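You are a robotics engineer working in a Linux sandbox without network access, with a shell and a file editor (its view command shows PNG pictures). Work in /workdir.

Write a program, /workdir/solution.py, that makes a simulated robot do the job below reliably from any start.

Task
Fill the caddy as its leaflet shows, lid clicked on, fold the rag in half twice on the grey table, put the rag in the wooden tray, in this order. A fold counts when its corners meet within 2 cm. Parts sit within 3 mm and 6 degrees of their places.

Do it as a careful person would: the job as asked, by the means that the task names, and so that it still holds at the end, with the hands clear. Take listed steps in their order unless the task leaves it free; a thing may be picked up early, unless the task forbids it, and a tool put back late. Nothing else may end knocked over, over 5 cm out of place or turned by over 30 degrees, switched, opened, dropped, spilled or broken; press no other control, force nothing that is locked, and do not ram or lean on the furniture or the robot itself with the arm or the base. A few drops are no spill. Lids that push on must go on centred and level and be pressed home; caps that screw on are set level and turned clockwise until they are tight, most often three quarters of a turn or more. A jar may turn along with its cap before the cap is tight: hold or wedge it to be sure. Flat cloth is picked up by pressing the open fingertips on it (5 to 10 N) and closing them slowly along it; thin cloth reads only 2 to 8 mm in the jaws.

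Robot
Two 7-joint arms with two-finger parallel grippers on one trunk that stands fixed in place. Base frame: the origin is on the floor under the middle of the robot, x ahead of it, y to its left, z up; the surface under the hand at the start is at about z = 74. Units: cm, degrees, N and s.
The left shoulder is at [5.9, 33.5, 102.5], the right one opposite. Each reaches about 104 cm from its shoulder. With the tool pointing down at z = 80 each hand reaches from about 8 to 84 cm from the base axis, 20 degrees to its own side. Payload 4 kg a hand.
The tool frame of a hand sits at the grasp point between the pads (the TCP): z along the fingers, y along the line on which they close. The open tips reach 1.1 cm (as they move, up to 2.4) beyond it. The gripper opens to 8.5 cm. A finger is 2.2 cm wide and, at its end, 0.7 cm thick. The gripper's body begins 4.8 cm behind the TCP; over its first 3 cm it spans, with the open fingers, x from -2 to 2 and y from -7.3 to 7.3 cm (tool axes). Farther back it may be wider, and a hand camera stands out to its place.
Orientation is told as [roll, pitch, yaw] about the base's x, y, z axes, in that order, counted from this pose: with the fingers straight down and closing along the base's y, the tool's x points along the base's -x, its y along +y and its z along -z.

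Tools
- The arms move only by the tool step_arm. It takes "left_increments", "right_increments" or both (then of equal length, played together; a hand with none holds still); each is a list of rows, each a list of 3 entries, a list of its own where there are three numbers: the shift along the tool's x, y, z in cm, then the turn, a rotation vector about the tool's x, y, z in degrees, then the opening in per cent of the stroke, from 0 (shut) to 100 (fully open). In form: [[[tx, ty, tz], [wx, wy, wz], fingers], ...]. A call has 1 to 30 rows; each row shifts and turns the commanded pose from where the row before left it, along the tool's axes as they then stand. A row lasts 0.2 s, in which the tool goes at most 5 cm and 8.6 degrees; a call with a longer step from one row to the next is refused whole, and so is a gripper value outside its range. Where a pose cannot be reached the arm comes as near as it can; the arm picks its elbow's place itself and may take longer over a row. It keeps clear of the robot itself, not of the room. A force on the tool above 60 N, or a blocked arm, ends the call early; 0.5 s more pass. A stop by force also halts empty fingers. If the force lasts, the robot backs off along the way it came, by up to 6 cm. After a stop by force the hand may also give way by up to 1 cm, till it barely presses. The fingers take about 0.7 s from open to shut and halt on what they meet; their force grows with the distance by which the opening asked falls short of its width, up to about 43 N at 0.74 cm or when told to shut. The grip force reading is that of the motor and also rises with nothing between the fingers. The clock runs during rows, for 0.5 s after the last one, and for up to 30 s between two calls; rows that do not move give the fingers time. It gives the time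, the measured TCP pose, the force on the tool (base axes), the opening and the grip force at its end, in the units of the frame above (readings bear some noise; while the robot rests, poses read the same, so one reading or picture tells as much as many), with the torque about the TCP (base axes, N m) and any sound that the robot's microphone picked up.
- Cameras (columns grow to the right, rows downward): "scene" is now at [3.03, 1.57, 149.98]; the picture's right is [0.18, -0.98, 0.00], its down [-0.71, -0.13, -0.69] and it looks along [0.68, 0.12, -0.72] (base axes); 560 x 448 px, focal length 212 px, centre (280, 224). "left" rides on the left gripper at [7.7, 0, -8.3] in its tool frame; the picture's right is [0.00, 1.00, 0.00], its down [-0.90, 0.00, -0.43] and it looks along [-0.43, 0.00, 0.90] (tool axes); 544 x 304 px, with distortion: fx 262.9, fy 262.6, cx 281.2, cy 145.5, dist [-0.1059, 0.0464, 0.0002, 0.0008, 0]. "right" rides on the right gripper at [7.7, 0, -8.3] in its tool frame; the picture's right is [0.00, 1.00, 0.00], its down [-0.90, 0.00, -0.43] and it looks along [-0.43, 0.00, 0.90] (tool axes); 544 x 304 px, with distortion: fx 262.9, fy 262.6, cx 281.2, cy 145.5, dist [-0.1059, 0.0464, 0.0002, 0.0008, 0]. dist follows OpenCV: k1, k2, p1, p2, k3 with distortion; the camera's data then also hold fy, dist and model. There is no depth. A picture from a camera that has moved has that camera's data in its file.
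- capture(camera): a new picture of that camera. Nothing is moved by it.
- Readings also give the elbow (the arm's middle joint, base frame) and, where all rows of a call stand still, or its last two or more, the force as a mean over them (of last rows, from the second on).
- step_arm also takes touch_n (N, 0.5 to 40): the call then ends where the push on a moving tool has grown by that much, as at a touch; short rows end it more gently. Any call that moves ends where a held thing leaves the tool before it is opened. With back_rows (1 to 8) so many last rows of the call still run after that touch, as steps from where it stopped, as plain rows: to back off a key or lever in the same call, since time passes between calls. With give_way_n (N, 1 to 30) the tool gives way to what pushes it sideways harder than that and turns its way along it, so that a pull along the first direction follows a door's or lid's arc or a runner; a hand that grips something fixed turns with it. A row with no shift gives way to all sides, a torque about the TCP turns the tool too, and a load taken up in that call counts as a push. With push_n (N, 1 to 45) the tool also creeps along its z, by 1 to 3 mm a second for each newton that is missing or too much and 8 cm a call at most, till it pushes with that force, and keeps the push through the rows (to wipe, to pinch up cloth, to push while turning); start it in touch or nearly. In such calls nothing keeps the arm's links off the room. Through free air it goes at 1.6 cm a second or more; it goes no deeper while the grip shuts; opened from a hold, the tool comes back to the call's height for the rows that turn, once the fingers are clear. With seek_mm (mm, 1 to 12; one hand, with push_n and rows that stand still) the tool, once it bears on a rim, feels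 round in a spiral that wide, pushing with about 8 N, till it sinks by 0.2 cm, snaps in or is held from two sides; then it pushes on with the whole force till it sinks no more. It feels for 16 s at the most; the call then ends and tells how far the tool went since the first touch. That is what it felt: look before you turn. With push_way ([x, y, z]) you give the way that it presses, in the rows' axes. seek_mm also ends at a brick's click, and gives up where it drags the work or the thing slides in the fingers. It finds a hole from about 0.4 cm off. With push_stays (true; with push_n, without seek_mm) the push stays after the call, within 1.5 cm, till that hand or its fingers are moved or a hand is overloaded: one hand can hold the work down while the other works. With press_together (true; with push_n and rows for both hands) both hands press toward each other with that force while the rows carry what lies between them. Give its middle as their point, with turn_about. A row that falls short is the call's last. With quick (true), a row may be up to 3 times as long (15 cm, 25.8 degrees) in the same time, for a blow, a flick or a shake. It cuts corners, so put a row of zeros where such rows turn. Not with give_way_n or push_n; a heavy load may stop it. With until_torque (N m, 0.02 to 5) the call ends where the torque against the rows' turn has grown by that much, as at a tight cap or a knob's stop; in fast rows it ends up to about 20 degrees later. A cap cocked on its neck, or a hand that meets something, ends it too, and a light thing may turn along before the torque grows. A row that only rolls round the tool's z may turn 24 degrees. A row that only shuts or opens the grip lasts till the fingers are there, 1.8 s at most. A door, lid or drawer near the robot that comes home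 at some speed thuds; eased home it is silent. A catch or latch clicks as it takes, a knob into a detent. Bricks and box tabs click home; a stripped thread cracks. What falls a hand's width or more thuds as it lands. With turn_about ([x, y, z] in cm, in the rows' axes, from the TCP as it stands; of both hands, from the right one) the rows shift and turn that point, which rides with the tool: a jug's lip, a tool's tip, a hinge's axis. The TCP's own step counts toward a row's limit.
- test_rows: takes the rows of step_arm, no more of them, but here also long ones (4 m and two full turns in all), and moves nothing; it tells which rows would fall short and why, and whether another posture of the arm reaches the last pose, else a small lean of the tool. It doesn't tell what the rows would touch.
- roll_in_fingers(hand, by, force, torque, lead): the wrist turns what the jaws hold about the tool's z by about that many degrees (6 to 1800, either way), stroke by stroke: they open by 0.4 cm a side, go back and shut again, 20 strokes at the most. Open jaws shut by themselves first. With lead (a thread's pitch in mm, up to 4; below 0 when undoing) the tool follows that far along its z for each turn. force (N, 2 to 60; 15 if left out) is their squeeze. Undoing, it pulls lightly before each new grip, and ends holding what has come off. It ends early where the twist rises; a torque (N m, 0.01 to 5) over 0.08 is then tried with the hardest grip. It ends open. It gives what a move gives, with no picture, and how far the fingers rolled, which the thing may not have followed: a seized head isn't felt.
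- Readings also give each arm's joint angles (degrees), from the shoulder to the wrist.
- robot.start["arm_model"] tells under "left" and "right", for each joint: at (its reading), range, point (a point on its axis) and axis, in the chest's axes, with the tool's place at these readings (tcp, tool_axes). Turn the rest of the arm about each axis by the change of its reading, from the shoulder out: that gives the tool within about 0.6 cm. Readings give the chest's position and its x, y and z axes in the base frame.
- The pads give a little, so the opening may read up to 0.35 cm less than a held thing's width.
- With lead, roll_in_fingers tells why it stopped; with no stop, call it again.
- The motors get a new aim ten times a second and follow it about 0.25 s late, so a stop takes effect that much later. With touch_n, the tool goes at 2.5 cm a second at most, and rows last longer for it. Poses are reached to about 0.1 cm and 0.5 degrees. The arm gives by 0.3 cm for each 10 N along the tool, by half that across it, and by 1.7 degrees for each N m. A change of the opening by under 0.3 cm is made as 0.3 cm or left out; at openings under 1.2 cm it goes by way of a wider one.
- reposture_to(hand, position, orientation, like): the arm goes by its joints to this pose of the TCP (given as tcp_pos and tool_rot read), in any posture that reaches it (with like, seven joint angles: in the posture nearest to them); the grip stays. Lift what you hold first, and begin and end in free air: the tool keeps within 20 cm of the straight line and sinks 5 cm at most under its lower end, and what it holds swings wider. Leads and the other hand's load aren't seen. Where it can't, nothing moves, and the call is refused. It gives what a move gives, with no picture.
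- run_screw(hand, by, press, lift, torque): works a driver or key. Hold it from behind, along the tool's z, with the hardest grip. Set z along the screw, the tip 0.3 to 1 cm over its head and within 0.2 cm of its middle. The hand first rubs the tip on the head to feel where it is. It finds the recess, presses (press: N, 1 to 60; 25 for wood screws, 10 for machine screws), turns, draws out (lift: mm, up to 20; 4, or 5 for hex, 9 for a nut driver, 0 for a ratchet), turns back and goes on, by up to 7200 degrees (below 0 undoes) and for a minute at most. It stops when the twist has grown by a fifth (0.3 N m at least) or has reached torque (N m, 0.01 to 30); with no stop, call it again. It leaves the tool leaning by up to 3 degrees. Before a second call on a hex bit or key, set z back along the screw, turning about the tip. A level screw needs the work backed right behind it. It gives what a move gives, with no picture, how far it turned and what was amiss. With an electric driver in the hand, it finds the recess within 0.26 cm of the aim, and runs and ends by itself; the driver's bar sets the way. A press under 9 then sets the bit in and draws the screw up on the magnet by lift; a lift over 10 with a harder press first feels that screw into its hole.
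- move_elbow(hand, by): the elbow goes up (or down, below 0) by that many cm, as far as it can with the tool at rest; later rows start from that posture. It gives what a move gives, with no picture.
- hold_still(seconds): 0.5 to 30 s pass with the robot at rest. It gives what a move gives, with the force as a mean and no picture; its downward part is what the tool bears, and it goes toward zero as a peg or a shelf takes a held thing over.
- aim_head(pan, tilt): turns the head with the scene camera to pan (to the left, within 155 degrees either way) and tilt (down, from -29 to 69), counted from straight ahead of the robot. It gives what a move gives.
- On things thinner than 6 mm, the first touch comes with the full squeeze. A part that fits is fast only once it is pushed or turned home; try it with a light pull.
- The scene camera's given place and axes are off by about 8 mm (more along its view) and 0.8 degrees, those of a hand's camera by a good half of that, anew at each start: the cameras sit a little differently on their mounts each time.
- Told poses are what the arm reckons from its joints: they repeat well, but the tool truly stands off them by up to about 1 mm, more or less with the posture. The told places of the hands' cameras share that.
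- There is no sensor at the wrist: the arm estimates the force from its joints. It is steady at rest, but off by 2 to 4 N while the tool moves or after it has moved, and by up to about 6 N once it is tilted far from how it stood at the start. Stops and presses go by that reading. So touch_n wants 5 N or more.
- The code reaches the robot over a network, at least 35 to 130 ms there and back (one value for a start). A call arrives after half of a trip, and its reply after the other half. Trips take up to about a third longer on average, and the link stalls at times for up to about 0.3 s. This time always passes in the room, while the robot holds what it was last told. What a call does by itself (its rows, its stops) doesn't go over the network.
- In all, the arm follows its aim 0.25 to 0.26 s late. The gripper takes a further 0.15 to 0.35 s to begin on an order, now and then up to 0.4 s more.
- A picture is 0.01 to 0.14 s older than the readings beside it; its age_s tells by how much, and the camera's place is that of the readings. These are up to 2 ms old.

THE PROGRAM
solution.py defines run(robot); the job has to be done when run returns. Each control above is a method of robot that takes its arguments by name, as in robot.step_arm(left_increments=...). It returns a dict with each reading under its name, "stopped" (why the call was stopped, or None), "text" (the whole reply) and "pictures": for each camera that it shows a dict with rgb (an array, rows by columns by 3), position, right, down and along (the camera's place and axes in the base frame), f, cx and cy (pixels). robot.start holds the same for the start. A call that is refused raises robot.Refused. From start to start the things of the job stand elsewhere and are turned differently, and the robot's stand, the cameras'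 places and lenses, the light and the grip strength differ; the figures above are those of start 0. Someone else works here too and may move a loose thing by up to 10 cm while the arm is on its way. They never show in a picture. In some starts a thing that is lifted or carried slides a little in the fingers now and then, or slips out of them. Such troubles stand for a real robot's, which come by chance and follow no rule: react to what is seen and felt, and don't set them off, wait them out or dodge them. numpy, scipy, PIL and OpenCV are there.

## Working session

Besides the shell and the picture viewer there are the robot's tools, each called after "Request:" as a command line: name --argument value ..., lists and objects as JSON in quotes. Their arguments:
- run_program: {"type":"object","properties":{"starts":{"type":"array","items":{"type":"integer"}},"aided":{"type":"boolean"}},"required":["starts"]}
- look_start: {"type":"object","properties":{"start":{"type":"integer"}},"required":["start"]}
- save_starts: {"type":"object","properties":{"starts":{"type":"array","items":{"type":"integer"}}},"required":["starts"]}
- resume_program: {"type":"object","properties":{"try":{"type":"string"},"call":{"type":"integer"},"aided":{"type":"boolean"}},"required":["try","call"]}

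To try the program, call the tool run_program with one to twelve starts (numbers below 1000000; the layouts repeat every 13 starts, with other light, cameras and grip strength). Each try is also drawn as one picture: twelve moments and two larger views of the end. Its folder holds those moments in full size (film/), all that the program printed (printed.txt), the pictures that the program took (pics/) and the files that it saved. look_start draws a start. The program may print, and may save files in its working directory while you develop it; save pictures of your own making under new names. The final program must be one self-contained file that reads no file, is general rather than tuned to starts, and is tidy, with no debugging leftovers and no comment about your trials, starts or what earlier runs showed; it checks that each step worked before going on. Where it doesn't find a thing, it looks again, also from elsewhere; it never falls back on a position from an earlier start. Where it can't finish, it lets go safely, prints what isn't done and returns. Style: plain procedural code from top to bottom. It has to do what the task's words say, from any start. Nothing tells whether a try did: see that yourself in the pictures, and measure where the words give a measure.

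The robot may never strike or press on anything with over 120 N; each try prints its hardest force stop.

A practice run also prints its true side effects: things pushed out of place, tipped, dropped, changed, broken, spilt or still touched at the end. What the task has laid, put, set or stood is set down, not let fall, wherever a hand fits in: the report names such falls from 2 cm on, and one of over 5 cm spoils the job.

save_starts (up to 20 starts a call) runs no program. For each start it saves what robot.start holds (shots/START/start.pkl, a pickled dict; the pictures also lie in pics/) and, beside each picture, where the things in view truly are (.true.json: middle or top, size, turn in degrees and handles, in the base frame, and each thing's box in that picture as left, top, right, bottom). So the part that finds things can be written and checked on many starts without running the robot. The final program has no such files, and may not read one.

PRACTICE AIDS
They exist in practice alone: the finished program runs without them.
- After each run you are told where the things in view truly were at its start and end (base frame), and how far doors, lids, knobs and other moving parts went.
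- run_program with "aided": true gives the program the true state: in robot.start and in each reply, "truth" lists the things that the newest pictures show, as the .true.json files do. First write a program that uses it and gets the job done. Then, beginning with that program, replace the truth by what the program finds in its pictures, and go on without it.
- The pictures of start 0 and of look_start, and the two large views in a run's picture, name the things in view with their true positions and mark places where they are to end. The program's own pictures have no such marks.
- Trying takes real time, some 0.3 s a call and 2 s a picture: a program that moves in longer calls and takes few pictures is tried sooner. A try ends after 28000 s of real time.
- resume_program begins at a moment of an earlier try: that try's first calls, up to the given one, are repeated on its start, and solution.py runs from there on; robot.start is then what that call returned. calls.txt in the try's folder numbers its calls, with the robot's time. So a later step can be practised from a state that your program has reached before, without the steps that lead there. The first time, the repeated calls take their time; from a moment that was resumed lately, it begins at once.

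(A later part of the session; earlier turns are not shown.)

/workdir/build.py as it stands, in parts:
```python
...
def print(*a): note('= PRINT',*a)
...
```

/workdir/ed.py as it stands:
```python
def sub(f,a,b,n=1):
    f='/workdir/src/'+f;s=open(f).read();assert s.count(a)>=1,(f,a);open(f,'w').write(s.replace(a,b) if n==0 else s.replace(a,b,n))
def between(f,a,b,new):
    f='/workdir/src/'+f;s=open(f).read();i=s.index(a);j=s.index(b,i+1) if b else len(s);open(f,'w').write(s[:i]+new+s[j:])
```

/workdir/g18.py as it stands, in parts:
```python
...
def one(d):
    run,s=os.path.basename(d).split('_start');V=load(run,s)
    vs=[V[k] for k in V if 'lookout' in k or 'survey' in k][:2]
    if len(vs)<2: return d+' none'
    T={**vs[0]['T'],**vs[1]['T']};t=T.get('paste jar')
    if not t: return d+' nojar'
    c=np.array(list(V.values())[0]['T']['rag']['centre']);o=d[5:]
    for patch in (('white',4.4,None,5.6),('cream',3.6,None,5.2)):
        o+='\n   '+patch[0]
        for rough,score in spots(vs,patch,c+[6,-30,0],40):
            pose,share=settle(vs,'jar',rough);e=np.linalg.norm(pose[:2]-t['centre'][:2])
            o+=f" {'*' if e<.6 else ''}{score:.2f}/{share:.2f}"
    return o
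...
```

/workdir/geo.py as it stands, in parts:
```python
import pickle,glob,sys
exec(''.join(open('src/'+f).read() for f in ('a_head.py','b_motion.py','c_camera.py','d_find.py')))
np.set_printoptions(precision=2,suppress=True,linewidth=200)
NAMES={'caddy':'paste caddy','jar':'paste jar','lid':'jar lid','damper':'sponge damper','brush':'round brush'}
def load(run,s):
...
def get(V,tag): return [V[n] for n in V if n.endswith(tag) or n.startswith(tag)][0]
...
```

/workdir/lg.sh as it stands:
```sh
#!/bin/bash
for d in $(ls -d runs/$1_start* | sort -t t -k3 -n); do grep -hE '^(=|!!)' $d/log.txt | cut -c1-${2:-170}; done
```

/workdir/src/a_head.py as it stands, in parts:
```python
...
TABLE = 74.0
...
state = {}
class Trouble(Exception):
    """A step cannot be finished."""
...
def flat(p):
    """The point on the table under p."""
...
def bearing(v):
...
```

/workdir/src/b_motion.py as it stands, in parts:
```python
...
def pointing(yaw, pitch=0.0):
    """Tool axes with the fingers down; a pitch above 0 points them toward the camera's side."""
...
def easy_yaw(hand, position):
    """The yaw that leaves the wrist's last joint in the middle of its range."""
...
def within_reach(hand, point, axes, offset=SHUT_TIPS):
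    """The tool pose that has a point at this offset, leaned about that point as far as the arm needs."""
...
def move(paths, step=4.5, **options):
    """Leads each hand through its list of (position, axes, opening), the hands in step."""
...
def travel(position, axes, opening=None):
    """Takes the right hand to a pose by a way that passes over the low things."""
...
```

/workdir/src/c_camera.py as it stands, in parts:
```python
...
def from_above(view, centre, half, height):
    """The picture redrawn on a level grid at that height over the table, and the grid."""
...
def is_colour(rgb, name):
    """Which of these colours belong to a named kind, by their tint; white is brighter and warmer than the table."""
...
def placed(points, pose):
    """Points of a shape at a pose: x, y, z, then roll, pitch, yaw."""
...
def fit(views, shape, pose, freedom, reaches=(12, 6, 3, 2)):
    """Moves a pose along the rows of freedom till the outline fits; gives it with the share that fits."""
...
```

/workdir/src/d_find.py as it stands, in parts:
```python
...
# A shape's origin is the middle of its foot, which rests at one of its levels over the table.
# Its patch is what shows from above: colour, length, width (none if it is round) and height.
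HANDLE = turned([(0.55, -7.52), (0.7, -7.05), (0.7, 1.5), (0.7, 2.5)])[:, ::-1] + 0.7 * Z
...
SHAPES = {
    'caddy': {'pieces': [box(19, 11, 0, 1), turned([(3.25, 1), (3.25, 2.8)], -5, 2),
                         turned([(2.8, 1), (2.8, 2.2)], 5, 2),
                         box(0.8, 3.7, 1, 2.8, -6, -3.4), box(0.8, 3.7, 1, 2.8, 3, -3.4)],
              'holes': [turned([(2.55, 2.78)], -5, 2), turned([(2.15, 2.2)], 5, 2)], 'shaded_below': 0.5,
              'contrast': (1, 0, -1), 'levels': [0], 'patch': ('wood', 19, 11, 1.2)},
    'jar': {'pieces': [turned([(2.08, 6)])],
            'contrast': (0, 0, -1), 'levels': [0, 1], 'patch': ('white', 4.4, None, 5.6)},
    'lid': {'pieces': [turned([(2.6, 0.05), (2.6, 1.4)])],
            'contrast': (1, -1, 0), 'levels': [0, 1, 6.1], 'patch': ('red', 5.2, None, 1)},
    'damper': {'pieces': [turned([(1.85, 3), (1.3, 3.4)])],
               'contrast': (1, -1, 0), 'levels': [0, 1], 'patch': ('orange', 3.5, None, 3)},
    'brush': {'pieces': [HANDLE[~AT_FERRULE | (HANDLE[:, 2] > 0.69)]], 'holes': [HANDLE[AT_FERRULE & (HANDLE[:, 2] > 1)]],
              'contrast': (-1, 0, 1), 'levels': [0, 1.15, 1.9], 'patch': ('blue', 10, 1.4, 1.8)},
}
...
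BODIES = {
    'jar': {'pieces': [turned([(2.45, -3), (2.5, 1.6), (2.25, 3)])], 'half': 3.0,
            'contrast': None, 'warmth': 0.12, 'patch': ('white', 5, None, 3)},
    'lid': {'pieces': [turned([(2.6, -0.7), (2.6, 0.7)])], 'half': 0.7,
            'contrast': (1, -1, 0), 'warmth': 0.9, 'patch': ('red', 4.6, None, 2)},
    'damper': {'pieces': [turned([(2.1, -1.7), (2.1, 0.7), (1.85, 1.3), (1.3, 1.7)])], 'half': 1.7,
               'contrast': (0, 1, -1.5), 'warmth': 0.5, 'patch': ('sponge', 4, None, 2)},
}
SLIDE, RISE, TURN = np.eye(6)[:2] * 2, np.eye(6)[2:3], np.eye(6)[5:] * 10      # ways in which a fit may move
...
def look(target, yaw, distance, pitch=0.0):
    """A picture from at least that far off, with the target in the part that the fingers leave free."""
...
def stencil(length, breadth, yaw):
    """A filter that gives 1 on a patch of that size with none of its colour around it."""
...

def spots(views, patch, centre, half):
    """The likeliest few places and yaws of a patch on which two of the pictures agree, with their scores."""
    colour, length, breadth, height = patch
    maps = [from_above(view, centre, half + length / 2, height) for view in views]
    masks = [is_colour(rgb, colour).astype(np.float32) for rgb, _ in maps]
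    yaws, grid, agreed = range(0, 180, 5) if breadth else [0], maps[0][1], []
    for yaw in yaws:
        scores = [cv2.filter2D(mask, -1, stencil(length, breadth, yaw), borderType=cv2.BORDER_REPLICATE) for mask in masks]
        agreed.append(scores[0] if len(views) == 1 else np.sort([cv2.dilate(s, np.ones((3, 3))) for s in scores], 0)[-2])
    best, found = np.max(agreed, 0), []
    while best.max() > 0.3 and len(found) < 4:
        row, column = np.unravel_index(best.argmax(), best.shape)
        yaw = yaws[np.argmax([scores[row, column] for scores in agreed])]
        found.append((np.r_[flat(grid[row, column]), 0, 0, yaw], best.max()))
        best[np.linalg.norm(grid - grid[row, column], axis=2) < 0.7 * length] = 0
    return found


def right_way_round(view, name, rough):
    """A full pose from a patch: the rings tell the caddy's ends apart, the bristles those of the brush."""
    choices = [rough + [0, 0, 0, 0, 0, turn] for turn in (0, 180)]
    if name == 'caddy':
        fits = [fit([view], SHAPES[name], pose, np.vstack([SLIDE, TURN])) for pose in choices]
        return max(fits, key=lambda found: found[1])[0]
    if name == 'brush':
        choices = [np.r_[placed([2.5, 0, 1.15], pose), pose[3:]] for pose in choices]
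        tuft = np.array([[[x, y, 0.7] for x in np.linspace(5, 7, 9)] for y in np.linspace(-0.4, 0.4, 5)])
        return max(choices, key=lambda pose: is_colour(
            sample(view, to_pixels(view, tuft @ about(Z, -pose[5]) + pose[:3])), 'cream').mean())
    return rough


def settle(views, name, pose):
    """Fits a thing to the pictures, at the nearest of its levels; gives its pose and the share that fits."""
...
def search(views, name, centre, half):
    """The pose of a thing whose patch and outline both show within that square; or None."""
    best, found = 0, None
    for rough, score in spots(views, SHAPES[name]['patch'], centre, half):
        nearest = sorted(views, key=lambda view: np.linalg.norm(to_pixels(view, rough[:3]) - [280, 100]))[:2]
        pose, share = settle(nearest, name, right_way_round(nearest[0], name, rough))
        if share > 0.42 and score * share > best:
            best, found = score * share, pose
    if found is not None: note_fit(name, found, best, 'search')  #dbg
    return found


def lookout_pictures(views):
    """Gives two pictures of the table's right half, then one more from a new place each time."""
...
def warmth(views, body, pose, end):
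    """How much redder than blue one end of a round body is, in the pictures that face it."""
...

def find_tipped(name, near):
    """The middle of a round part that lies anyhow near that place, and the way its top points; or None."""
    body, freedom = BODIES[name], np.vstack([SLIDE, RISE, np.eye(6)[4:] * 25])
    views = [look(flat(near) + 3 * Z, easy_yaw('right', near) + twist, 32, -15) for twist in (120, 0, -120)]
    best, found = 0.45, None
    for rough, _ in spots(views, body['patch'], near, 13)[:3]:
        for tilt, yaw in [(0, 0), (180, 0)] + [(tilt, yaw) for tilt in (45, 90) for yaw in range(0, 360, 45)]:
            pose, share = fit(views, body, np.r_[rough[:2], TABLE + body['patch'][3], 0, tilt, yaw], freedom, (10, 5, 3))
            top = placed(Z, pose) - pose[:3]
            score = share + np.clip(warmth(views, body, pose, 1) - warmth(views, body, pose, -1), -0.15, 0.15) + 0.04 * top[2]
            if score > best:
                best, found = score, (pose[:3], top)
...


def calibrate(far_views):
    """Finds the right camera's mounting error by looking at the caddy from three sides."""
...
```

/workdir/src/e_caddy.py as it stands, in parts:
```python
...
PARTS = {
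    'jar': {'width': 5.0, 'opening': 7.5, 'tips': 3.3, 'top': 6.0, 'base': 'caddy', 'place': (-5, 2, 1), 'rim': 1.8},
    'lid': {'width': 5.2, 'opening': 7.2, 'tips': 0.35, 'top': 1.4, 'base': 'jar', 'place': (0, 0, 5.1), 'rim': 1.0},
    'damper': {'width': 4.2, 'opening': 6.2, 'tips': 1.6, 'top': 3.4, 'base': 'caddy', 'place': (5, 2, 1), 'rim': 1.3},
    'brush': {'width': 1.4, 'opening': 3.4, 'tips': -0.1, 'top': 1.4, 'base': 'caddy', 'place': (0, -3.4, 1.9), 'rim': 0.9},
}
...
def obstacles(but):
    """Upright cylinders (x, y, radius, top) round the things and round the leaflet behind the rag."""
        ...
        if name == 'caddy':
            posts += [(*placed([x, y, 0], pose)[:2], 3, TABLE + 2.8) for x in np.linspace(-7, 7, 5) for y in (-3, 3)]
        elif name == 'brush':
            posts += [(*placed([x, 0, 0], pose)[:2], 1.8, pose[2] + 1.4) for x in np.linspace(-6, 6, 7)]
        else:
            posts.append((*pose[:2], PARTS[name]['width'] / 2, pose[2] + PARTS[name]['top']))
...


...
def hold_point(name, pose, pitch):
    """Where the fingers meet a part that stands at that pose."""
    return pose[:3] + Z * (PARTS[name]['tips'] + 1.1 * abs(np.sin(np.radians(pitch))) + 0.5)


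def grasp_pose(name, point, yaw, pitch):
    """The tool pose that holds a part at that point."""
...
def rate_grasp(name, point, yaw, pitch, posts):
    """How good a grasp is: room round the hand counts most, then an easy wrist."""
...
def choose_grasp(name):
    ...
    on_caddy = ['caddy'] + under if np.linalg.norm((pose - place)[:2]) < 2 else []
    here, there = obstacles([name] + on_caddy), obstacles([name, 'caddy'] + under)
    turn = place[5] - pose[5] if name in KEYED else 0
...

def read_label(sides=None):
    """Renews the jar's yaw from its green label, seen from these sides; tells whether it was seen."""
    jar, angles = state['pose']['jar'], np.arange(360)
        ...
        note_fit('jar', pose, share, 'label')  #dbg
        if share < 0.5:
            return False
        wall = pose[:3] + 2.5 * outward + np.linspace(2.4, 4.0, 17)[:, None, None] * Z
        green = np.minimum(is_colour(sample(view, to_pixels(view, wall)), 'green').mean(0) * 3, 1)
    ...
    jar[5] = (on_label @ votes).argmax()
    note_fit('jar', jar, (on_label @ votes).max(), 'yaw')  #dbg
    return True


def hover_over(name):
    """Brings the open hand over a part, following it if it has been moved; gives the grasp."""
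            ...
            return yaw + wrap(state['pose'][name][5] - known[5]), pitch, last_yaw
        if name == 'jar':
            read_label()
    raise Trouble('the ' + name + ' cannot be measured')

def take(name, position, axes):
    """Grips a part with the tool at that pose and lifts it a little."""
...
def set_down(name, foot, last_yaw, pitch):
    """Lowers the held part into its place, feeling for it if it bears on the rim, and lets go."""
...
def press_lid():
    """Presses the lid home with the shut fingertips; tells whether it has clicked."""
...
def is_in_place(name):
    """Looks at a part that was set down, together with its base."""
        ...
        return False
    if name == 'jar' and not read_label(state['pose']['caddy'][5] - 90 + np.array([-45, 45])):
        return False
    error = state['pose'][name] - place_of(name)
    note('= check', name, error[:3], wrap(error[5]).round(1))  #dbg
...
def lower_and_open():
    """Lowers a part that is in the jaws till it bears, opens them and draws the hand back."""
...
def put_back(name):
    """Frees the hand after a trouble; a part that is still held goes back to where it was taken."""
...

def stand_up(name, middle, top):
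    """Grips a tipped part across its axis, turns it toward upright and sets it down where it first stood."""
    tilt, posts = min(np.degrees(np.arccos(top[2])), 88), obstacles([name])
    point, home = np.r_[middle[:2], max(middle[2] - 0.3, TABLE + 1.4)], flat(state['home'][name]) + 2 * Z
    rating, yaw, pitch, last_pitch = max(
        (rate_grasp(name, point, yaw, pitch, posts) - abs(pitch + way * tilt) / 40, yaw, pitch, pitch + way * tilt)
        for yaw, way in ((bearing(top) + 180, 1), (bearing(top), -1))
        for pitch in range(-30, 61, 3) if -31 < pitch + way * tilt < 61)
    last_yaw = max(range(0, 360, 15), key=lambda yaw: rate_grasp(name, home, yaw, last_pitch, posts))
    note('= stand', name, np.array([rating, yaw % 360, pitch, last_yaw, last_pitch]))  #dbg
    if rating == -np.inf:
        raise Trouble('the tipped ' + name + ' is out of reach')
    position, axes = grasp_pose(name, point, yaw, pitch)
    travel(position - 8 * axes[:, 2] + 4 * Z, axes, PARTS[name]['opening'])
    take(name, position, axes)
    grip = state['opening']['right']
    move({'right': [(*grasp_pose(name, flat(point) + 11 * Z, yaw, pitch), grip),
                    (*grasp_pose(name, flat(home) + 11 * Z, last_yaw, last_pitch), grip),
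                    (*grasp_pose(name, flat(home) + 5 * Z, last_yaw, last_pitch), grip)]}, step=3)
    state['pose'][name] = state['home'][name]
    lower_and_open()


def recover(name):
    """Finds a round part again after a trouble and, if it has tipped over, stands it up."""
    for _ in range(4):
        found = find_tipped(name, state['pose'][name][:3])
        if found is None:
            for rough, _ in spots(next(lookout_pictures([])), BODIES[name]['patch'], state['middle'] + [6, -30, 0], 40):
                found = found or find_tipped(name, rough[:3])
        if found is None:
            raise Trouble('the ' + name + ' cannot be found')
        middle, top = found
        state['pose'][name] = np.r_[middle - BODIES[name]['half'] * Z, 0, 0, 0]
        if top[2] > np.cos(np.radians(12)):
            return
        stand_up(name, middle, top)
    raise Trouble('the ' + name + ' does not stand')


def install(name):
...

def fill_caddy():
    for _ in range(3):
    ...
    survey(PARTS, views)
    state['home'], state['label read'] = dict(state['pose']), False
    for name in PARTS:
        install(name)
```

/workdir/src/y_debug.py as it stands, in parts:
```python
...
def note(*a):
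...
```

```bash
cd /workdir && python3 - <<'E'
from ed import *
f='d_find.py'
sub(f,"# Its patch is what shows from above: colour, length, width (none if it is round) and height.","# Its patch is what shows from above: colours, length, width (none if it is round) and height.")
sub(f,"'patch': ('wood', 19","'patch': (['wood'], 19")
sub(f,"('white', 4.4, None, 5.6)","(['white', 'cream'], 4.2, None, 5.6)")
sub(f,"('red', 5.2","(['red'], 5.2")
sub(f,"('orange', 3.5","(['orange'], 3.5")
sub(f,"('blue', 10","(['blue'], 10")
sub(f,"('white', 5, None, 3)","(['white', 'cream'], 5, None, 3)")
sub(f,"('red', 4.6","(['red'], 4.6")
sub(f,"('sponge', 4","(['sponge'], 4")
between(f,"def spots(","def right_way_round",'''def spots(views, patch, centre, half):
    """The likeliest few places and yaws of a patch on which two of the pictures agree, with their scores."""
    colours, length, breadth, height = patch
    maps = [from_above(view, centre, half + length / 2, height) for view in views]
    yaws, grid, agreed = range(0, 180, 5) if breadth else [0], maps[0][1], []
    masks = [[is_colour(rgb, colour).astype(np.float32) for colour in colours] for rgb, _ in maps]
    for yaw in yaws:
        scores = [np.max([cv2.filter2D(mask, -1, stencil(length, breadth, yaw), borderType=cv2.BORDER_REPLICATE)
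                          for mask in kinds], 0) for kinds in masks]
        agreed.append(scores[0] if len(views) == 1 else np.sort([cv2.dilate(s, np.ones((3, 3))) for s in scores], 0)[-2])
    best, found = np.max(agreed, 0), []
    while best.max() > 0.3 and len(found) < 6:
        row, column = np.unravel_index(best.argmax(), best.shape)
        yaw = yaws[np.argmax([scores[row, column] for scores in agreed])]
        found.append((np.r_[flat(grid[row, column]), 0, 0, yaw], best.max()))
        best[np.linalg.norm(grid - grid[row, column], axis=2) < 0.7 * length] = 0
    return found


''')
sub(f,"best, found = 0, None\n    for rough, score","best, found = 0.33, None\n    for rough, score")
sub(f,"if share > 0.42 and score * share > best:","if score * share > best:")
E
sed -i "s/for patch in (('white',4.4,None,5.6),('cream',3.6,None,5.2)):/for patch in (SHAPES['jar']['patch'],):/; s/+patch\[0\]//; s/Pool(8)/Pool(2)/" g18.py; python3 g18.py
cat > g19.py <<'E'
from geo import *
import os,time
def note_fit(*a): pass
CASES=[]
for s in (65,66,69,70):
    V=load('034',s);ks=[k for k in V if 'tipped' in k or 'listcomp' in k]
    L=[l.split() for l in open(f'runs/034_start{s}/log.txt') if l.startswith('= tipped')]
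    for l in L:
        if not l[2].isdigit(): continue
        n=int(l[2]);vs=[get(V,'%02d'%i) for i in (n-2,n-1,n)];T={**vs[0]['T'],**vs[1]['T'],**vs[2]['T']}
        CASES.append((s,n,l[3],vs,T[NAMES[l[3]]],dict(state['fix'])))
if __name__=='__main__':
  for s,n,name,vs,t,fix in CASES:
    state['fix']=fix;c=np.array(t['centre']);o=f"{s} {n} {name} tilt {t['tilt']} z {c[2]}:"
    for rough,score in spots(vs,SHAPES[name]['patch'],c,13)[:3]:
        pose,share=settle(vs,name,rough);o+=f" {score:.2f}/{share:.2f} e{np.linalg.norm(pose[:2]-c[:2]):.1f} z{pose[2]}"
    print(o)
E
python3 g19.py
```

```text
032_start52     *0.94/0.84 0.51/0.18 0.48/0.36 0.46/0.35 0.46/0.34 0.44/0.36
032_start53     *0.98/0.54 0.66/0.26 0.61/0.26 0.54/0.29 0.53/0.15 0.53/0.26
032_start54     *0.86/0.77 0.70/0.11 0.59/0.33 0.56/0.30 0.53/0.31 0.53/0.08
032_start55     0.63/0.06 0.60/0.08 *0.58/0.98 0.58/0.00 0.57/0.42 0.54/0.12
032_start56     *0.98/0.64 0.56/0.11 0.55/0.23 0.51/0.36 0.48/0.27 0.48/0.13
032_start57     *0.83/0.98 0.62/0.27 0.56/0.10 0.54/0.10 0.44/0.34 0.38/0.12
032_start58     *0.91/0.68 0.53/0.42 0.52/0.10 0.52/0.00 0.47/0.29 0.45/0.23
032_start59     *0.82/0.39 0.63/0.00 0.59/0.37 0.57/0.07 0.52/0.15 0.46/0.00
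032_start60     *0.88/0.44 0.52/0.21 0.52/0.37 0.51/0.20 0.50/0.27 0.46/0.32
032_start61     0.90/0.50 0.62/0.24 0.61/0.11 0.56/0.34 0.50/0.14 0.48/0.13
032_start62     *0.92/0.50 0.57/0.19 0.55/0.22 0.55/0.26 0.55/0.24 0.51/0.46
032_start63     *0.92/0.86 0.57/0.00 0.54/0.11 0.53/0.07 0.52/0.30 0.50/0.24
runs/033_start63 none
034_start55     0.65/0.14 *0.59/0.96 0.59/0.00 0.58/0.05 0.57/0.29 0.55/0.34
034_start58     *0.90/0.66 0.52/0.26 0.51/0.14 0.49/0.41 0.48/0.19 0.44/0.13
034_start61     0.89/0.65 0.62/0.27 0.61/0.12 0.56/0.36 0.48/0.10 0.48/0.18
034_start63     *0.92/0.85 0.58/0.27 0.52/0.21 0.52/0.12 0.52/0.26 0.49/0.30
034_start65     *0.89/0.90 0.58/0.19 0.57/0.15 0.56/0.07 0.54/0.19 0.54/0.41
034_start66     *0.87/0.72 0.70/0.05 0.51/0.22 0.48/0.10 0.47/0.15 0.43/0.33
034_start69     *0.97/0.98 0.62/0.14 0.59/0.20 0.56/0.01 0.50/0.28 0.49/0.24
034_start70     *0.94/0.72 0.62/0.23 0.60/0.26 0.47/0.40 0.37/0.47 0.34/0.23
65 12 jar tilt 90 z 76.5: 0.73/0.10 e1.2 z75.0 0.36/0.16 e3.1 z75.0
65 15 jar tilt 90 z 76.5: 0.70/0.14 e1.4 z75.0 0.41/0.18 e3.0 z75.0
65 18 jar tilt 90 z 76.5: 0.71/0.16 e2.0 z75.0 0.43/0.16 e3.1 z75.0
65 21 jar tilt 90 z 76.5: 0.71/0.14 e1.3 z75.0 0.42/0.18 e3.1 z75.0
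65 24 jar tilt 90 z 76.5: 0.71/0.15 e1.4 z75.0 0.43/0.18 e3.0 z75.0
66 12 jar tilt 0 z 77.0: 0.96/0.97 e0.0 z74.0 0.37/0.05 e9.8 z74.0
66 15 jar tilt 0 z 77.0: 0.97/0.98 e0.0 z74.0 0.37/0.07 e8.5 z75.0
66 18 jar tilt 0 z 77.0: 0.97/0.98 e0.0 z74.0 0.37/0.08 e11.1 z74.0 0.32/0.23 e3.3 z75.0
66 21 jar tilt 0 z 77.0: 0.96/0.97 e0.0 z74.0 0.38/0.06 e9.3 z74.0
66 24 jar tilt 0 z 77.0: 0.94/0.97 e0.0 z74.0 0.39/0.08 e9.9 z74.0
66 27 jar tilt 0 z 77.0: 0.96/0.98 e0.0 z74.0 0.40/0.10 e9.6 z74.0 0.33/0.29 e3.3 z75.0
66 30 jar tilt 0 z 77.0: 0.97/0.97 e0.0 z74.0 0.33/0.09 e7.6 z74.0 0.32/0.27 e4.0 z75.0
66 44 damper tilt 0 z 75.7: 0.97/0.98 e0.1 z74.0
69 12 jar tilt 65 z 78.6: 0.55/0.14 e2.3 z74.0 0.51/0.21 e2.9 z74.0 0.50/0.33 e13.5 z75.0
69 15 jar tilt 64 z 78.6: 0.55/0.14 e2.8 z74.0 0.54/0.24 e2.1 z74.0 0.39/0.23 e12.0 z75.0
69 18 jar tilt 59 z 78.6: 0.57/0.18 e1.4 z74.0 0.50/0.32 e3.2 z74.0 0.36/0.14 e12.7 z74.0
69 21 jar tilt 59 z 78.6: 0.55/0.20 e1.5 z74.0 0.47/0.27 e3.0 z75.0 0.38/0.09 e13.4 z74.0
69 24 jar tilt 59 z 78.6: 0.57/0.24 e1.4 z74.0 0.43/0.27 e3.0 z75.0 0.38/0.22 e12.4 z74.0
70 12 jar tilt 0 z 77.0: 0.98/0.98 e0.1 z74.0 0.35/0.09 e9.8 z74.0
70 23 lid tilt 0 z 74.7: 1.00/0.88 e0.1 z74.0
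70 26 lid tilt 0 z 74.7: 1.00/0.84 e0.1 z74.0
70 29 lid tilt 0 z 74.7: 1.00/0.84 e0.1 z74.0
70 32 lid tilt 0 z 74.7: 0.99/0.86 e0.1 z74.0
70 35 lid tilt 0 z 74.7: 0.99/0.84 e0.1 z74.0
70 38 lid tilt 0 z 74.7: 1.00/0.86 e0.1 z74.0
70 41 lid tilt 0 z 74.7: 1.00/0.85 e0.0 z74.0
70 44 lid tilt 0 z 74.7: 0.99/0.88 e0.1 z74.0
70 47 lid tilt 0 z 74.7: 1.00/0.89 e0.1 z74.0
70 50 lid tilt 0 z 74.7: 1.00/0.86 e0.0 z74.0
70 53 lid tilt 0 z 74.7: 1.00/0.82 e0.1 z74.0
70 56 lid tilt 0 z 74.7: 0.99/0.84 e0.0 z74.0
70 59 lid tilt 0 z 74.7: 1.00/0.88 e0.1 z74.0
70 62 lid tilt 0 z 74.7: 1.00/0.85 e0.1 z74.0
70 65 lid tilt 0 z 74.7: 0.99/0.86 e0.1 z74.0
70 68 lid tilt 0 z 74.7: 1.00/0.86 e0.0 z74.0
70 71 lid tilt 0 z 74.7: 1.00/0.86 e0.1 z74.0
70 74 lid tilt 0 z 74.7: 1.00/0.84 e0.1 z74.0
70 77 lid tilt 0 z 74.7: 1.00/0.84 e0.1 z74.0
```

```bash
cd /workdir && python3 - <<'E'
from ed import *
f='d_find.py'
between(f,"def find_tipped(","def calibrate",'''def find_tipped(views, name, near):
    """The middle of a round part that lies anyhow near that place, and the way its top points; or None."""
    body, freedom = BODIES[name], np.vstack([SLIDE, RISE, np.eye(6)[4:] * 25])
    best, found = 0.5, None
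    for height in (2.3, 4.3):
        for rough, _ in spots(views, body['patch'] + (height,), near, 13)[:2]:
            for tilt, yaw in [(180, 0)] + [(tilt, yaw) for tilt in (40, 90) for yaw in range(0, 360, 45)]:
                pose, share = fit(views, body, np.r_[rough[:2], TABLE + height, 0, tilt, yaw], freedom, (12, 8, 5, 3))
                score = share + np.clip(warmth(views, body, pose, 1) - warmth(views, body, pose, -1), -0.15, 0.15)
                if score > best:
                    best, found = score, (pose[:3], placed(Z, pose) - pose[:3])
    note_tipped(name, found, best)  #dbg
    return found


''')
sub(f,"(['white', 'cream'], 5, None, 3)","(['white', 'cream'], 5, None)")
sub(f,"(['red'], 4.6, None, 2)","(['red'], 4.6, None)")
sub(f,"(['sponge'], 4, None, 2)","(['sponge'], 4, None)")
E
cat > g20.py <<'E'
from g19 import *
import geo
def note_tipped(name,found,sc): geo.SC=sc
geo.note_tipped=note_tipped
for s,n,name,vs,t,fix in CASES:
    if (s,n) not in ((65,12),(65,18),(69,12),(69,18),(69,24),(66,12),(66,44),(70,23)): continue
    state['fix']=fix;c=np.array(t['centre']);t0=time.time();f=find_tipped(vs,name,c+[2,1,0])
    print(s,n,name,t['tilt'],t['yaw'],'->',f and (f[0]-c,round(np.degrees(np.arccos(f[1][2]))),round(bearing(f[1]))),round(geo.SC,2),round(time.time()-t0))
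E
python3 g20.py
```

```text
65 12 jar 90 -45.0 -> (array([-0.07, -0.16, -0.06]), 86, -138) 1.1 4
65 18 jar 90 -49.0 -> (array([-0.1 , -0.02, -0.03]), 89, -139) 1.08 4
66 12 jar 0 4.0 -> (array([0.77, 0.85, 0.37]), 42, -136) 0.93 6
66 44 damper 0 -59.0 -> (array([-0.22, -0.2 , -0.23]), 77, -45) 0.92 3
69 12 jar 65 24.0 -> (array([ 0.01, -0.36,  0.08]), 75, 123) 0.96 6
69 18 jar 59 37.0 -> (array([ 0.2 , -0.33,  0.1 ]), 71, 134) 1.0 6
69 24 jar 59 39.0 -> (array([ 0.24, -1.23, -2.56]), 72, 149) 0.91 6
70 23 lid 0 -7.0 -> (array([0.09, 0.03, 0.19]), 166, 126) 0.94 3
```

```bash
cd /workdir && python3 - <<'E'
from ed import *
f='d_find.py'
sub(f,"                if score > best:\n                    best, found = score, (pose[:3]","                if score > best and placed(body['pieces'][0], pose)[:, 2].min() > TABLE - 0.6:\n                    best, found = score, (pose[:3]")
f='e_caddy.py'
sub(f,'''            posts += [(*placed([x, y, 0], pose)[:2], 3, TABLE + 2.8) for x in np.linspace(-7, 7, 5) for y in (-3, 3)]
        elif name == 'brush':
            posts += [(*placed([x, 0, 0], pose)[:2], 1.8, pose[2] + 1.4) for x in np.linspace(-6, 6, 7)]
''','''            plate = [(x, y, 3, 1) for x in np.linspace(-7, 7, 5) for y in (-3, 3)]
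            raised = [(-5, 2, 3.25, 2.8), (5, 2, 2.8, 2.2), (-6, -3.4, 1.9, 2.8), (3, -3.4, 1.9, 2.8)]
            posts += [(*placed([x, y, 0], pose)[:2], radius, TABLE + top) for x, y, radius, top in plate + raised]
        elif name in ('brush', 'rest'):
            posts += [(*placed([x, 0, 0], pose)[:2], 1.8, pose[2] + 1.4) for x in np.linspace(-6, 6, 7)]
''')
sub(f,"here, there = obstacles([name] + on_caddy),","here, there = obstacles([name] + on_caddy + ['rest'] * (name == 'brush')),")
sub(f,"    return pose[:3] + Z * (PARTS[name]['tips'] + 1.1 * abs(np.sin(np.radians(pitch))) + 0.5)",
"    return np.r_[pose[:2], max(pose[2] + PARTS[name]['tips'], TABLE + 0.1) + 1.1 * abs(np.sin(np.radians(pitch))) + 0.5]")
sub(f,"seen from these sides; tells whether it was seen.","seen from these sides.")
sub(f,"        if share < 0.5:\n            return False\n        wall","        if share < 0.5:\n            raise Trouble('the jar is not where it was seen')\n        wall")
sub(f,"'yaw')  #dbg\n    return True\n","'yaw')  #dbg\n")
sub(f,"    if name == 'jar' and not read_label(state['pose']['caddy'][5] - 90 + np.array([-45, 45])):\n        return False\n","    if name == 'jar':\n        read_label(state['pose']['caddy'][5] - 90 + np.array([-45, 45]))\n")
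between(f,"def stand_up(","def fill_caddy",'''def stand_up(name, middle, top):
    """Grips a tipped part across its axis, turns it toward upright and sets it down where it first stood."""
    tilt, posts = np.degrees(np.arccos(top[2])), obstacles([name])
    point, home = np.r_[middle[:2], max(middle[2], TABLE + 1.8)], flat(state['home'][name]) + BODIES[name]['half'] * Z
    options = []
    for yaw, way in ((bearing(top) + 180, 1), (bearing(top), -1)):
        for pitch in range(-24, 57, 8):
            last_pitch = np.clip(pitch + way * tilt, -24, 56)
            still_tilted = tilt - abs(last_pitch - pitch)
            options += [(rate_grasp(name, point, yaw + askew, pitch, posts) - min(still_tilted, 30) / 20 - abs(askew) / 20,
                         yaw + askew, pitch, last_pitch) for askew in (0, -12, 12, -25, 25)]
    rating, yaw, pitch, last_pitch = max(options)
    if rating == -np.inf:
        raise Trouble('the tipped ' + name + ' is out of reach')
    sideways = easy_yaw('right', home) + np.r_[-130:-50:10, 60:140:10]
    last_yaw = max(sideways, key=lambda yaw: rate_grasp(name, home, yaw, last_pitch, posts))
    note('= stand', name, np.array([rating, yaw % 360, pitch, last_yaw, last_pitch]))  #dbg
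    position, axes = grasp_pose(name, point, yaw, pitch)
    travel(*within_reach('right', point + 11 * Z, pointing(yaw)), PARTS[name]['opening'])
    take(name, position, axes)
    grip = state['opening']['right']
    move({'right': [(position + 5 * Z, axes, grip),
                    (*within_reach('right', point + 7 * Z, pointing(yaw)), grip),
                    (*within_reach('right', flat(home) + 9 * Z, pointing(last_yaw)), grip),
                    (*grasp_pose(name, home + 4 * Z, last_yaw, last_pitch), grip)]}, step=3)
    state['pose'][name] = state['home'][name].copy()
    lower_and_open()
    travel(*within_reach('right', home + 14 * Z, pointing(last_yaw)))


def likely_places(name):
    """Where a round part may be: where it was last known, then wherever its colours show on the table."""
    yield flat(state['pose'][name])
    for rough, _ in spots(next(lookout_pictures([])), BODIES[name]['patch'] + (2.3,), state['middle'] + [6, -30, 0], 40):
        yield rough[:3]


def recover(name):
    """Finds a round part again after a trouble and, if it has tipped over, stands it up."""
    for _ in range(5):
        for near in likely_places(name):
            views = [look(near + 3 * Z, easy_yaw('right', near) + twist, 32, -15) for twist in (120, 0, -120)]
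            pose = search(views, name, near, 13)
            if pose is not None and settle(views, name, pose)[1] > 0.5:
                state['pose'][name] = pose
                return
            found = find_tipped(views, name, near)
            if found is not None:
                break
        else:
            raise Trouble('the ' + name + ' cannot be found')
        state['pose'][name][:3] = found[0] - BODIES[name]['half'] * Z
        stand_up(name, *found)
    raise Trouble('the ' + name + ' does not stand')


def install(name):
    """Moves a part to its place in the caddy, trying again till it is seen to sit there."""
    troubled = False
    for _ in range(7):
        try:
            if troubled and name in BODIES:
                recover(name)
            troubled = False
            if name == 'jar':
                read_label()
            yaw, pitch, last_yaw = hover_over(name)
            position, axes = grasp_pose(name, hold_point(name, state['pose'][name], pitch), yaw, pitch)
            take(name, position, axes)
            set_down(name, axes.T @ (state['pose'][name][:3] - position), last_yaw, pitch)
            clicked = name != 'lid' or press_lid()
            if is_in_place(name) and clicked:
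                state['seated'].append(name)
                return
        except Trouble as trouble:
            print('Trying again:', trouble)
            troubled = True
            put_back(name)
    raise Trouble('the ' + name + ' is not in its place')


''')
sub(f,"    state['home'], state['label read'] = dict(state['pose']), False\n","    state['home'] = {name: state['pose'][name].copy() for name in PARTS}\n    state['pose']['rest'] = state['home']['brush']\n")
E
cat runs/027*/printed.txt 2>/dev/null | head -5; grep -l "combed" runs/*/log.txt | tail -12 | tr '\n' ' '
```

```text
runs/027_start3/log.txt runs/027_start4/log.txt runs/027_start6/log.txt runs/028_start1/log.txt runs/028_start10/log.txt runs/028_start14/log.txt runs/028_start19/log.txt runs/028_start23/log.txt runs/028_start27/log.txt runs/028_start32/log.txt runs/028_start36/log.txt runs/028_start6/log.txt 
```

```bash
cd /workdir && ./lg.sh 028 330 | cut -c1-330 | head -50; tail -25 runs/028_start1/solution.py
```

```text
== start 1 {}
= fold1E [0.29, 0.29] [-0.3  0.5 -0.1] [-0.3  0.7  0.2] 76.1 corner [-3.9  0.  -0.9] [-3.3  0.2 -0.8]
= grip 0.29 45 [-0.5 -0.  -3.1] [ 0.2  0.  -2.6] F6.6 up [ 0.2 -0.2  0.6] combed [ 0.9 -0.6 -0.2] E[ 4.  -0.7]
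=    tail moved [0. 0.] [-0.  -0.1] top [0.6 0.9] free [ 0.1 -0.4] [-0.2  0.2] ERR [-0.2  0.6] 03 [-0.8 -0.2] 12 [ 1.  -0.6] MAX 1.4
== start 6 {}
= fold1E [0.26, 0.2] [-0.3  0.5  0. ] [-0.4  0.8  0.2] 76.1 corner [-3.9  0.1 -0.8] [-3.3  0.3 -0.8]
= grip 0.26 42 [-0.3 -0.  -3.6] [ 0.4  0.1 -3. ] F4.1 up [ 1.5 -0.3  0.7] combed [ 0.9 -0.6 -0.2] E[ 3.8 -0.7]
=    tail moved [ 0. -0.] [ 0.1 -0. ] top [1.1 0.7] free [ 0. -0.] [0.1 0.1] ERR [0.1 0.1] 03 [-1.1 -0.1] 12 [ 0.9 -0.7] MAX 1.3
== start 10 {}
= fold1E [0.24, 0.19] [-0.4  0.5  0.1] [-0.4  0.8  0.2] 76.2 corner [-3.8 -0.2 -0.5] [-3.2  0.1 -0.6]
= grip 0.41 45 [-0.6 -0.1 -2.9] [ 0.1  0.2 -2.7] F4.2 up [ 0.  -1.   0.9] combed [ 1.  -1.  -0.2] E[ 2.7 -0.1]
=    tail moved [0. 0.] [ 0.  -0.1] top [0.8 0.9] free [ 0. -0.] [-0.2  0.8] ERR [-0.2  0.9] 03 [-1.   0.1] 12 [ 1.  -1.1] MAX 2.0
== start 14 {'slack': 0.9}
= fold1E [0.32, 0.21] [-0.4  0.6  0. ] [-0.5  0.9  0.2] 76.3 corner [-3.9  0.  -0.7] [-3.2  0.2 -0.7]
= grip 0.29 45 [-0.3  0.  -3.2] [ 0.5  0.1 -2.7] F-1.2 up [ 2.1 -0.7  0.9] combed [ 1.  -0.8 -0.2] E[ 3.7 -1. ]
=    tail moved [0. 0.] [-0.  -0.2] top [1.1 0.9] free [-0.  -0.3] [0.2 0.1] ERR [0.2 0.4] 03 [-0.8 -0.4] 12 [ 1.1 -0.7] MAX 1.3
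== start 19 {'slack': 0.9}
= fold1E [0.24, 0.2] [-0.3  0.5  0. ] [-0.4  0.7  0.2] 76.2 corner [-3.9  0.8 -0.6] [-3.3  1.  -0.6]
= grip 0.41 44 [-0.5 -0.1 -3.2] [ 0.3  0.1 -2.7] F1.4 up [ 1.4 -0.6  0.8] combed [ 0.9 -0.8 -0.2] E[ 2.8 -0.6]
=    tail moved [0. 0.] [0. 0.] top [0.7 0.7] free [ 0.1 -0.3] [ 0.2 -0.4] ERR [ 0.1 -0.1] 03 [-0.8 -0.5] 12 [ 1.  -0.8] MAX 1.3
== start 23 {'slack': 0.9}
= fold1E [0.28, 0.4] [-0.2  0.7  0. ] [-0.5  0.9  0.2] 76.3 corner [-3.8 -0.1 -0.6] [-3.1 -0.1 -0.6]
= grip 0.28 45 [-0.4 -0.  -3.1] [ 0.4  0.1 -2.9] F3.5 up [ 1.2 -0.9  1. ] combed [ 0.9 -0.8 -0.2] E[ 3.5 -1. ]
=    tail moved [0. 0.] [ 0.  -0.1] top [1.  0.8] free [-0.  -0.1] [-0.1  0.4] ERR [-0.1  0.5] 03 [-1.1  0.2] 12 [ 1.  -0.8] MAX 1.5
== start 27 {'dz': 1.3}
= fold1E [0.24, 0.24] [-0.5  0.6 -0.1] [-0.5  0.9  0.2] 76.4 corner [-3.8  0.1 -0.7] [-3.1  0.4 -0.6]
= grip 0.36 45 [-0.2 -0.1 -3.2] [ 0.6  0.1 -2.7] F5.1 up [ 1.5 -0.6  0.7] combed [ 0.8 -0.4 -0.1] E[3.9 1.5]
=    tail moved [0. 0.] [ 0.1 -0.4] top [1.1 0.8] free [ 0.1 -0.6] [0.1 0.4] ERR [0. 1.] 03 [-0.9 -0.3] 12 [ 0.8 -0.3] MAX 1.4
== start 32 {'dz': 1.3}
= fold1E [0.27, 0.21] [-0.3  0.6 -0.1] [-0.3  0.7  0.2] 76.1 corner [-3.8  0.  -0.8] [-3.2  0.1 -0.7]
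= grip 0.24 41 [-0.1 -0.  -3.5] [ 0.7  0.  -3. ] F3.2 up [ 0.2 -0.7  0.6] combed [ 1.  -0.7 -0.2] E[ 4.  -0.1]
=    tail moved [0. 0.] [ 0.  -0.1] top [1.3 0.8] free [ 0.  -0.2] [0.2 0.1] ERR [0.2 0.3] 03 [-0.9 -0.2] 12 [ 1.  -0.6] MAX 1.2
== start 36 {'dz': 1.3}
= fold1E [0.24, 0.19] [-0.3  0.5  0.1] [-0.4  0.7  0.2] 76.3 corner [-3.8 -0.1 -0.6] [-3.2  0.1 -0.7]
= grip 0.24 45 [-0.2 -0.1 -3.2] [ 0.4  0.  -2.7] F6.9 up [ 0.9 -0.3  0.6] combed [ 0.8 -0.3 -0.1] E[4.4 0.8]
=    tail moved [0. 0.] [ 0.  -0.3] top [0.9 1. ] free [ 0.1 -0.5] [-0.1  0.7] ERR [-0.2  1.2] 03 [-0.8 -0. ] 12 [ 0.8 -0.3] MAX 1.8
    c=rag('right');f=lambda c,i:' '.join(str(B@(c[k]-O)) for k in i);d=lambda c:B@(c[1]-c[2])
    o+=f" F{S['r']['right_wrist_force'][1]} up {d(c)}"
    run_(st,[(-6,22,30,10,dz),(0,hc+3,30,5,dz),(10,hc,30,0,dz),(reach,hc,30,0,dz)],step=2.5);show('combed',J=True)
    c=rag('right');snap('scene');E=B@((c[1]+c[2])/2-O);o+=f' combed {d(c)} E{E[:2]}'
    m=lambda c:(B@((c[1]+c[2])/2-O)-E)[:2];tp=lambda c:(B@((c[0]+c[3])/2-O)-E)[:2]
    n=E[1]+bn;t=th2-np.degrees((E[1]+bn)/34)*0
    run_(st,[(E[0]+s,z,ta,le,q,n*k) for s,z,ta,le,q,k in [(14.5,14.2,33,0,0,.2),(10,11.8,37,2,0,.5),(6,7.8,40,4,.3,.8),(3.2,3.5,tau,5,.8,1)]],step=1.5)
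    c=rag('right');o+=f'\n=    tail moved {m(c)}'
    run_(st,[(E[0]+off+.9,1.9,tau,5,1.2,n),(E[0]+off,1.6,tau,5,1.2,n),(E[0]+off,1.2,tau,5,.8,n)],step=.7);show('laid',J=True)
    c=rag('right');o+=f' {m(c)} top {tp(c)}'
    L=let_go(-EY)
    path({'right':[T_('right',L-EY*12+16*UP+8*EX,down(180),28)],'left':[(CMD['left'][0]+UP*14+8*EX,down(90+th2),28)]})
    c=rag('right');snap('left');print(o,'free',m(c),tp(c),'ERR',tp(c)-m(c),'03',(B@(c[0]-c[3]))[:2],'12',d(c)[:2],'MAX',max(gaps(c)))
    return c
def run(robot):
    import os
    begin(robot);k=int(os.getcwd().split('start')[-1])
    s,c,T=which(robot)
    edge=T['grey table']['top'][0]-29;ty=T['grey table']['top'][1]
    kw=[dict(),dict(slack=.9),dict(dz=1.3)][k//13]
    print('== start',k,kw)
    try:
        yc=min(5,ty+8)
        c=f1E(c,edge,yc,d=3.9);c=f2I(c,edge,yc-1,**kw)
    except Abort: snap('right');snap('scene')
```

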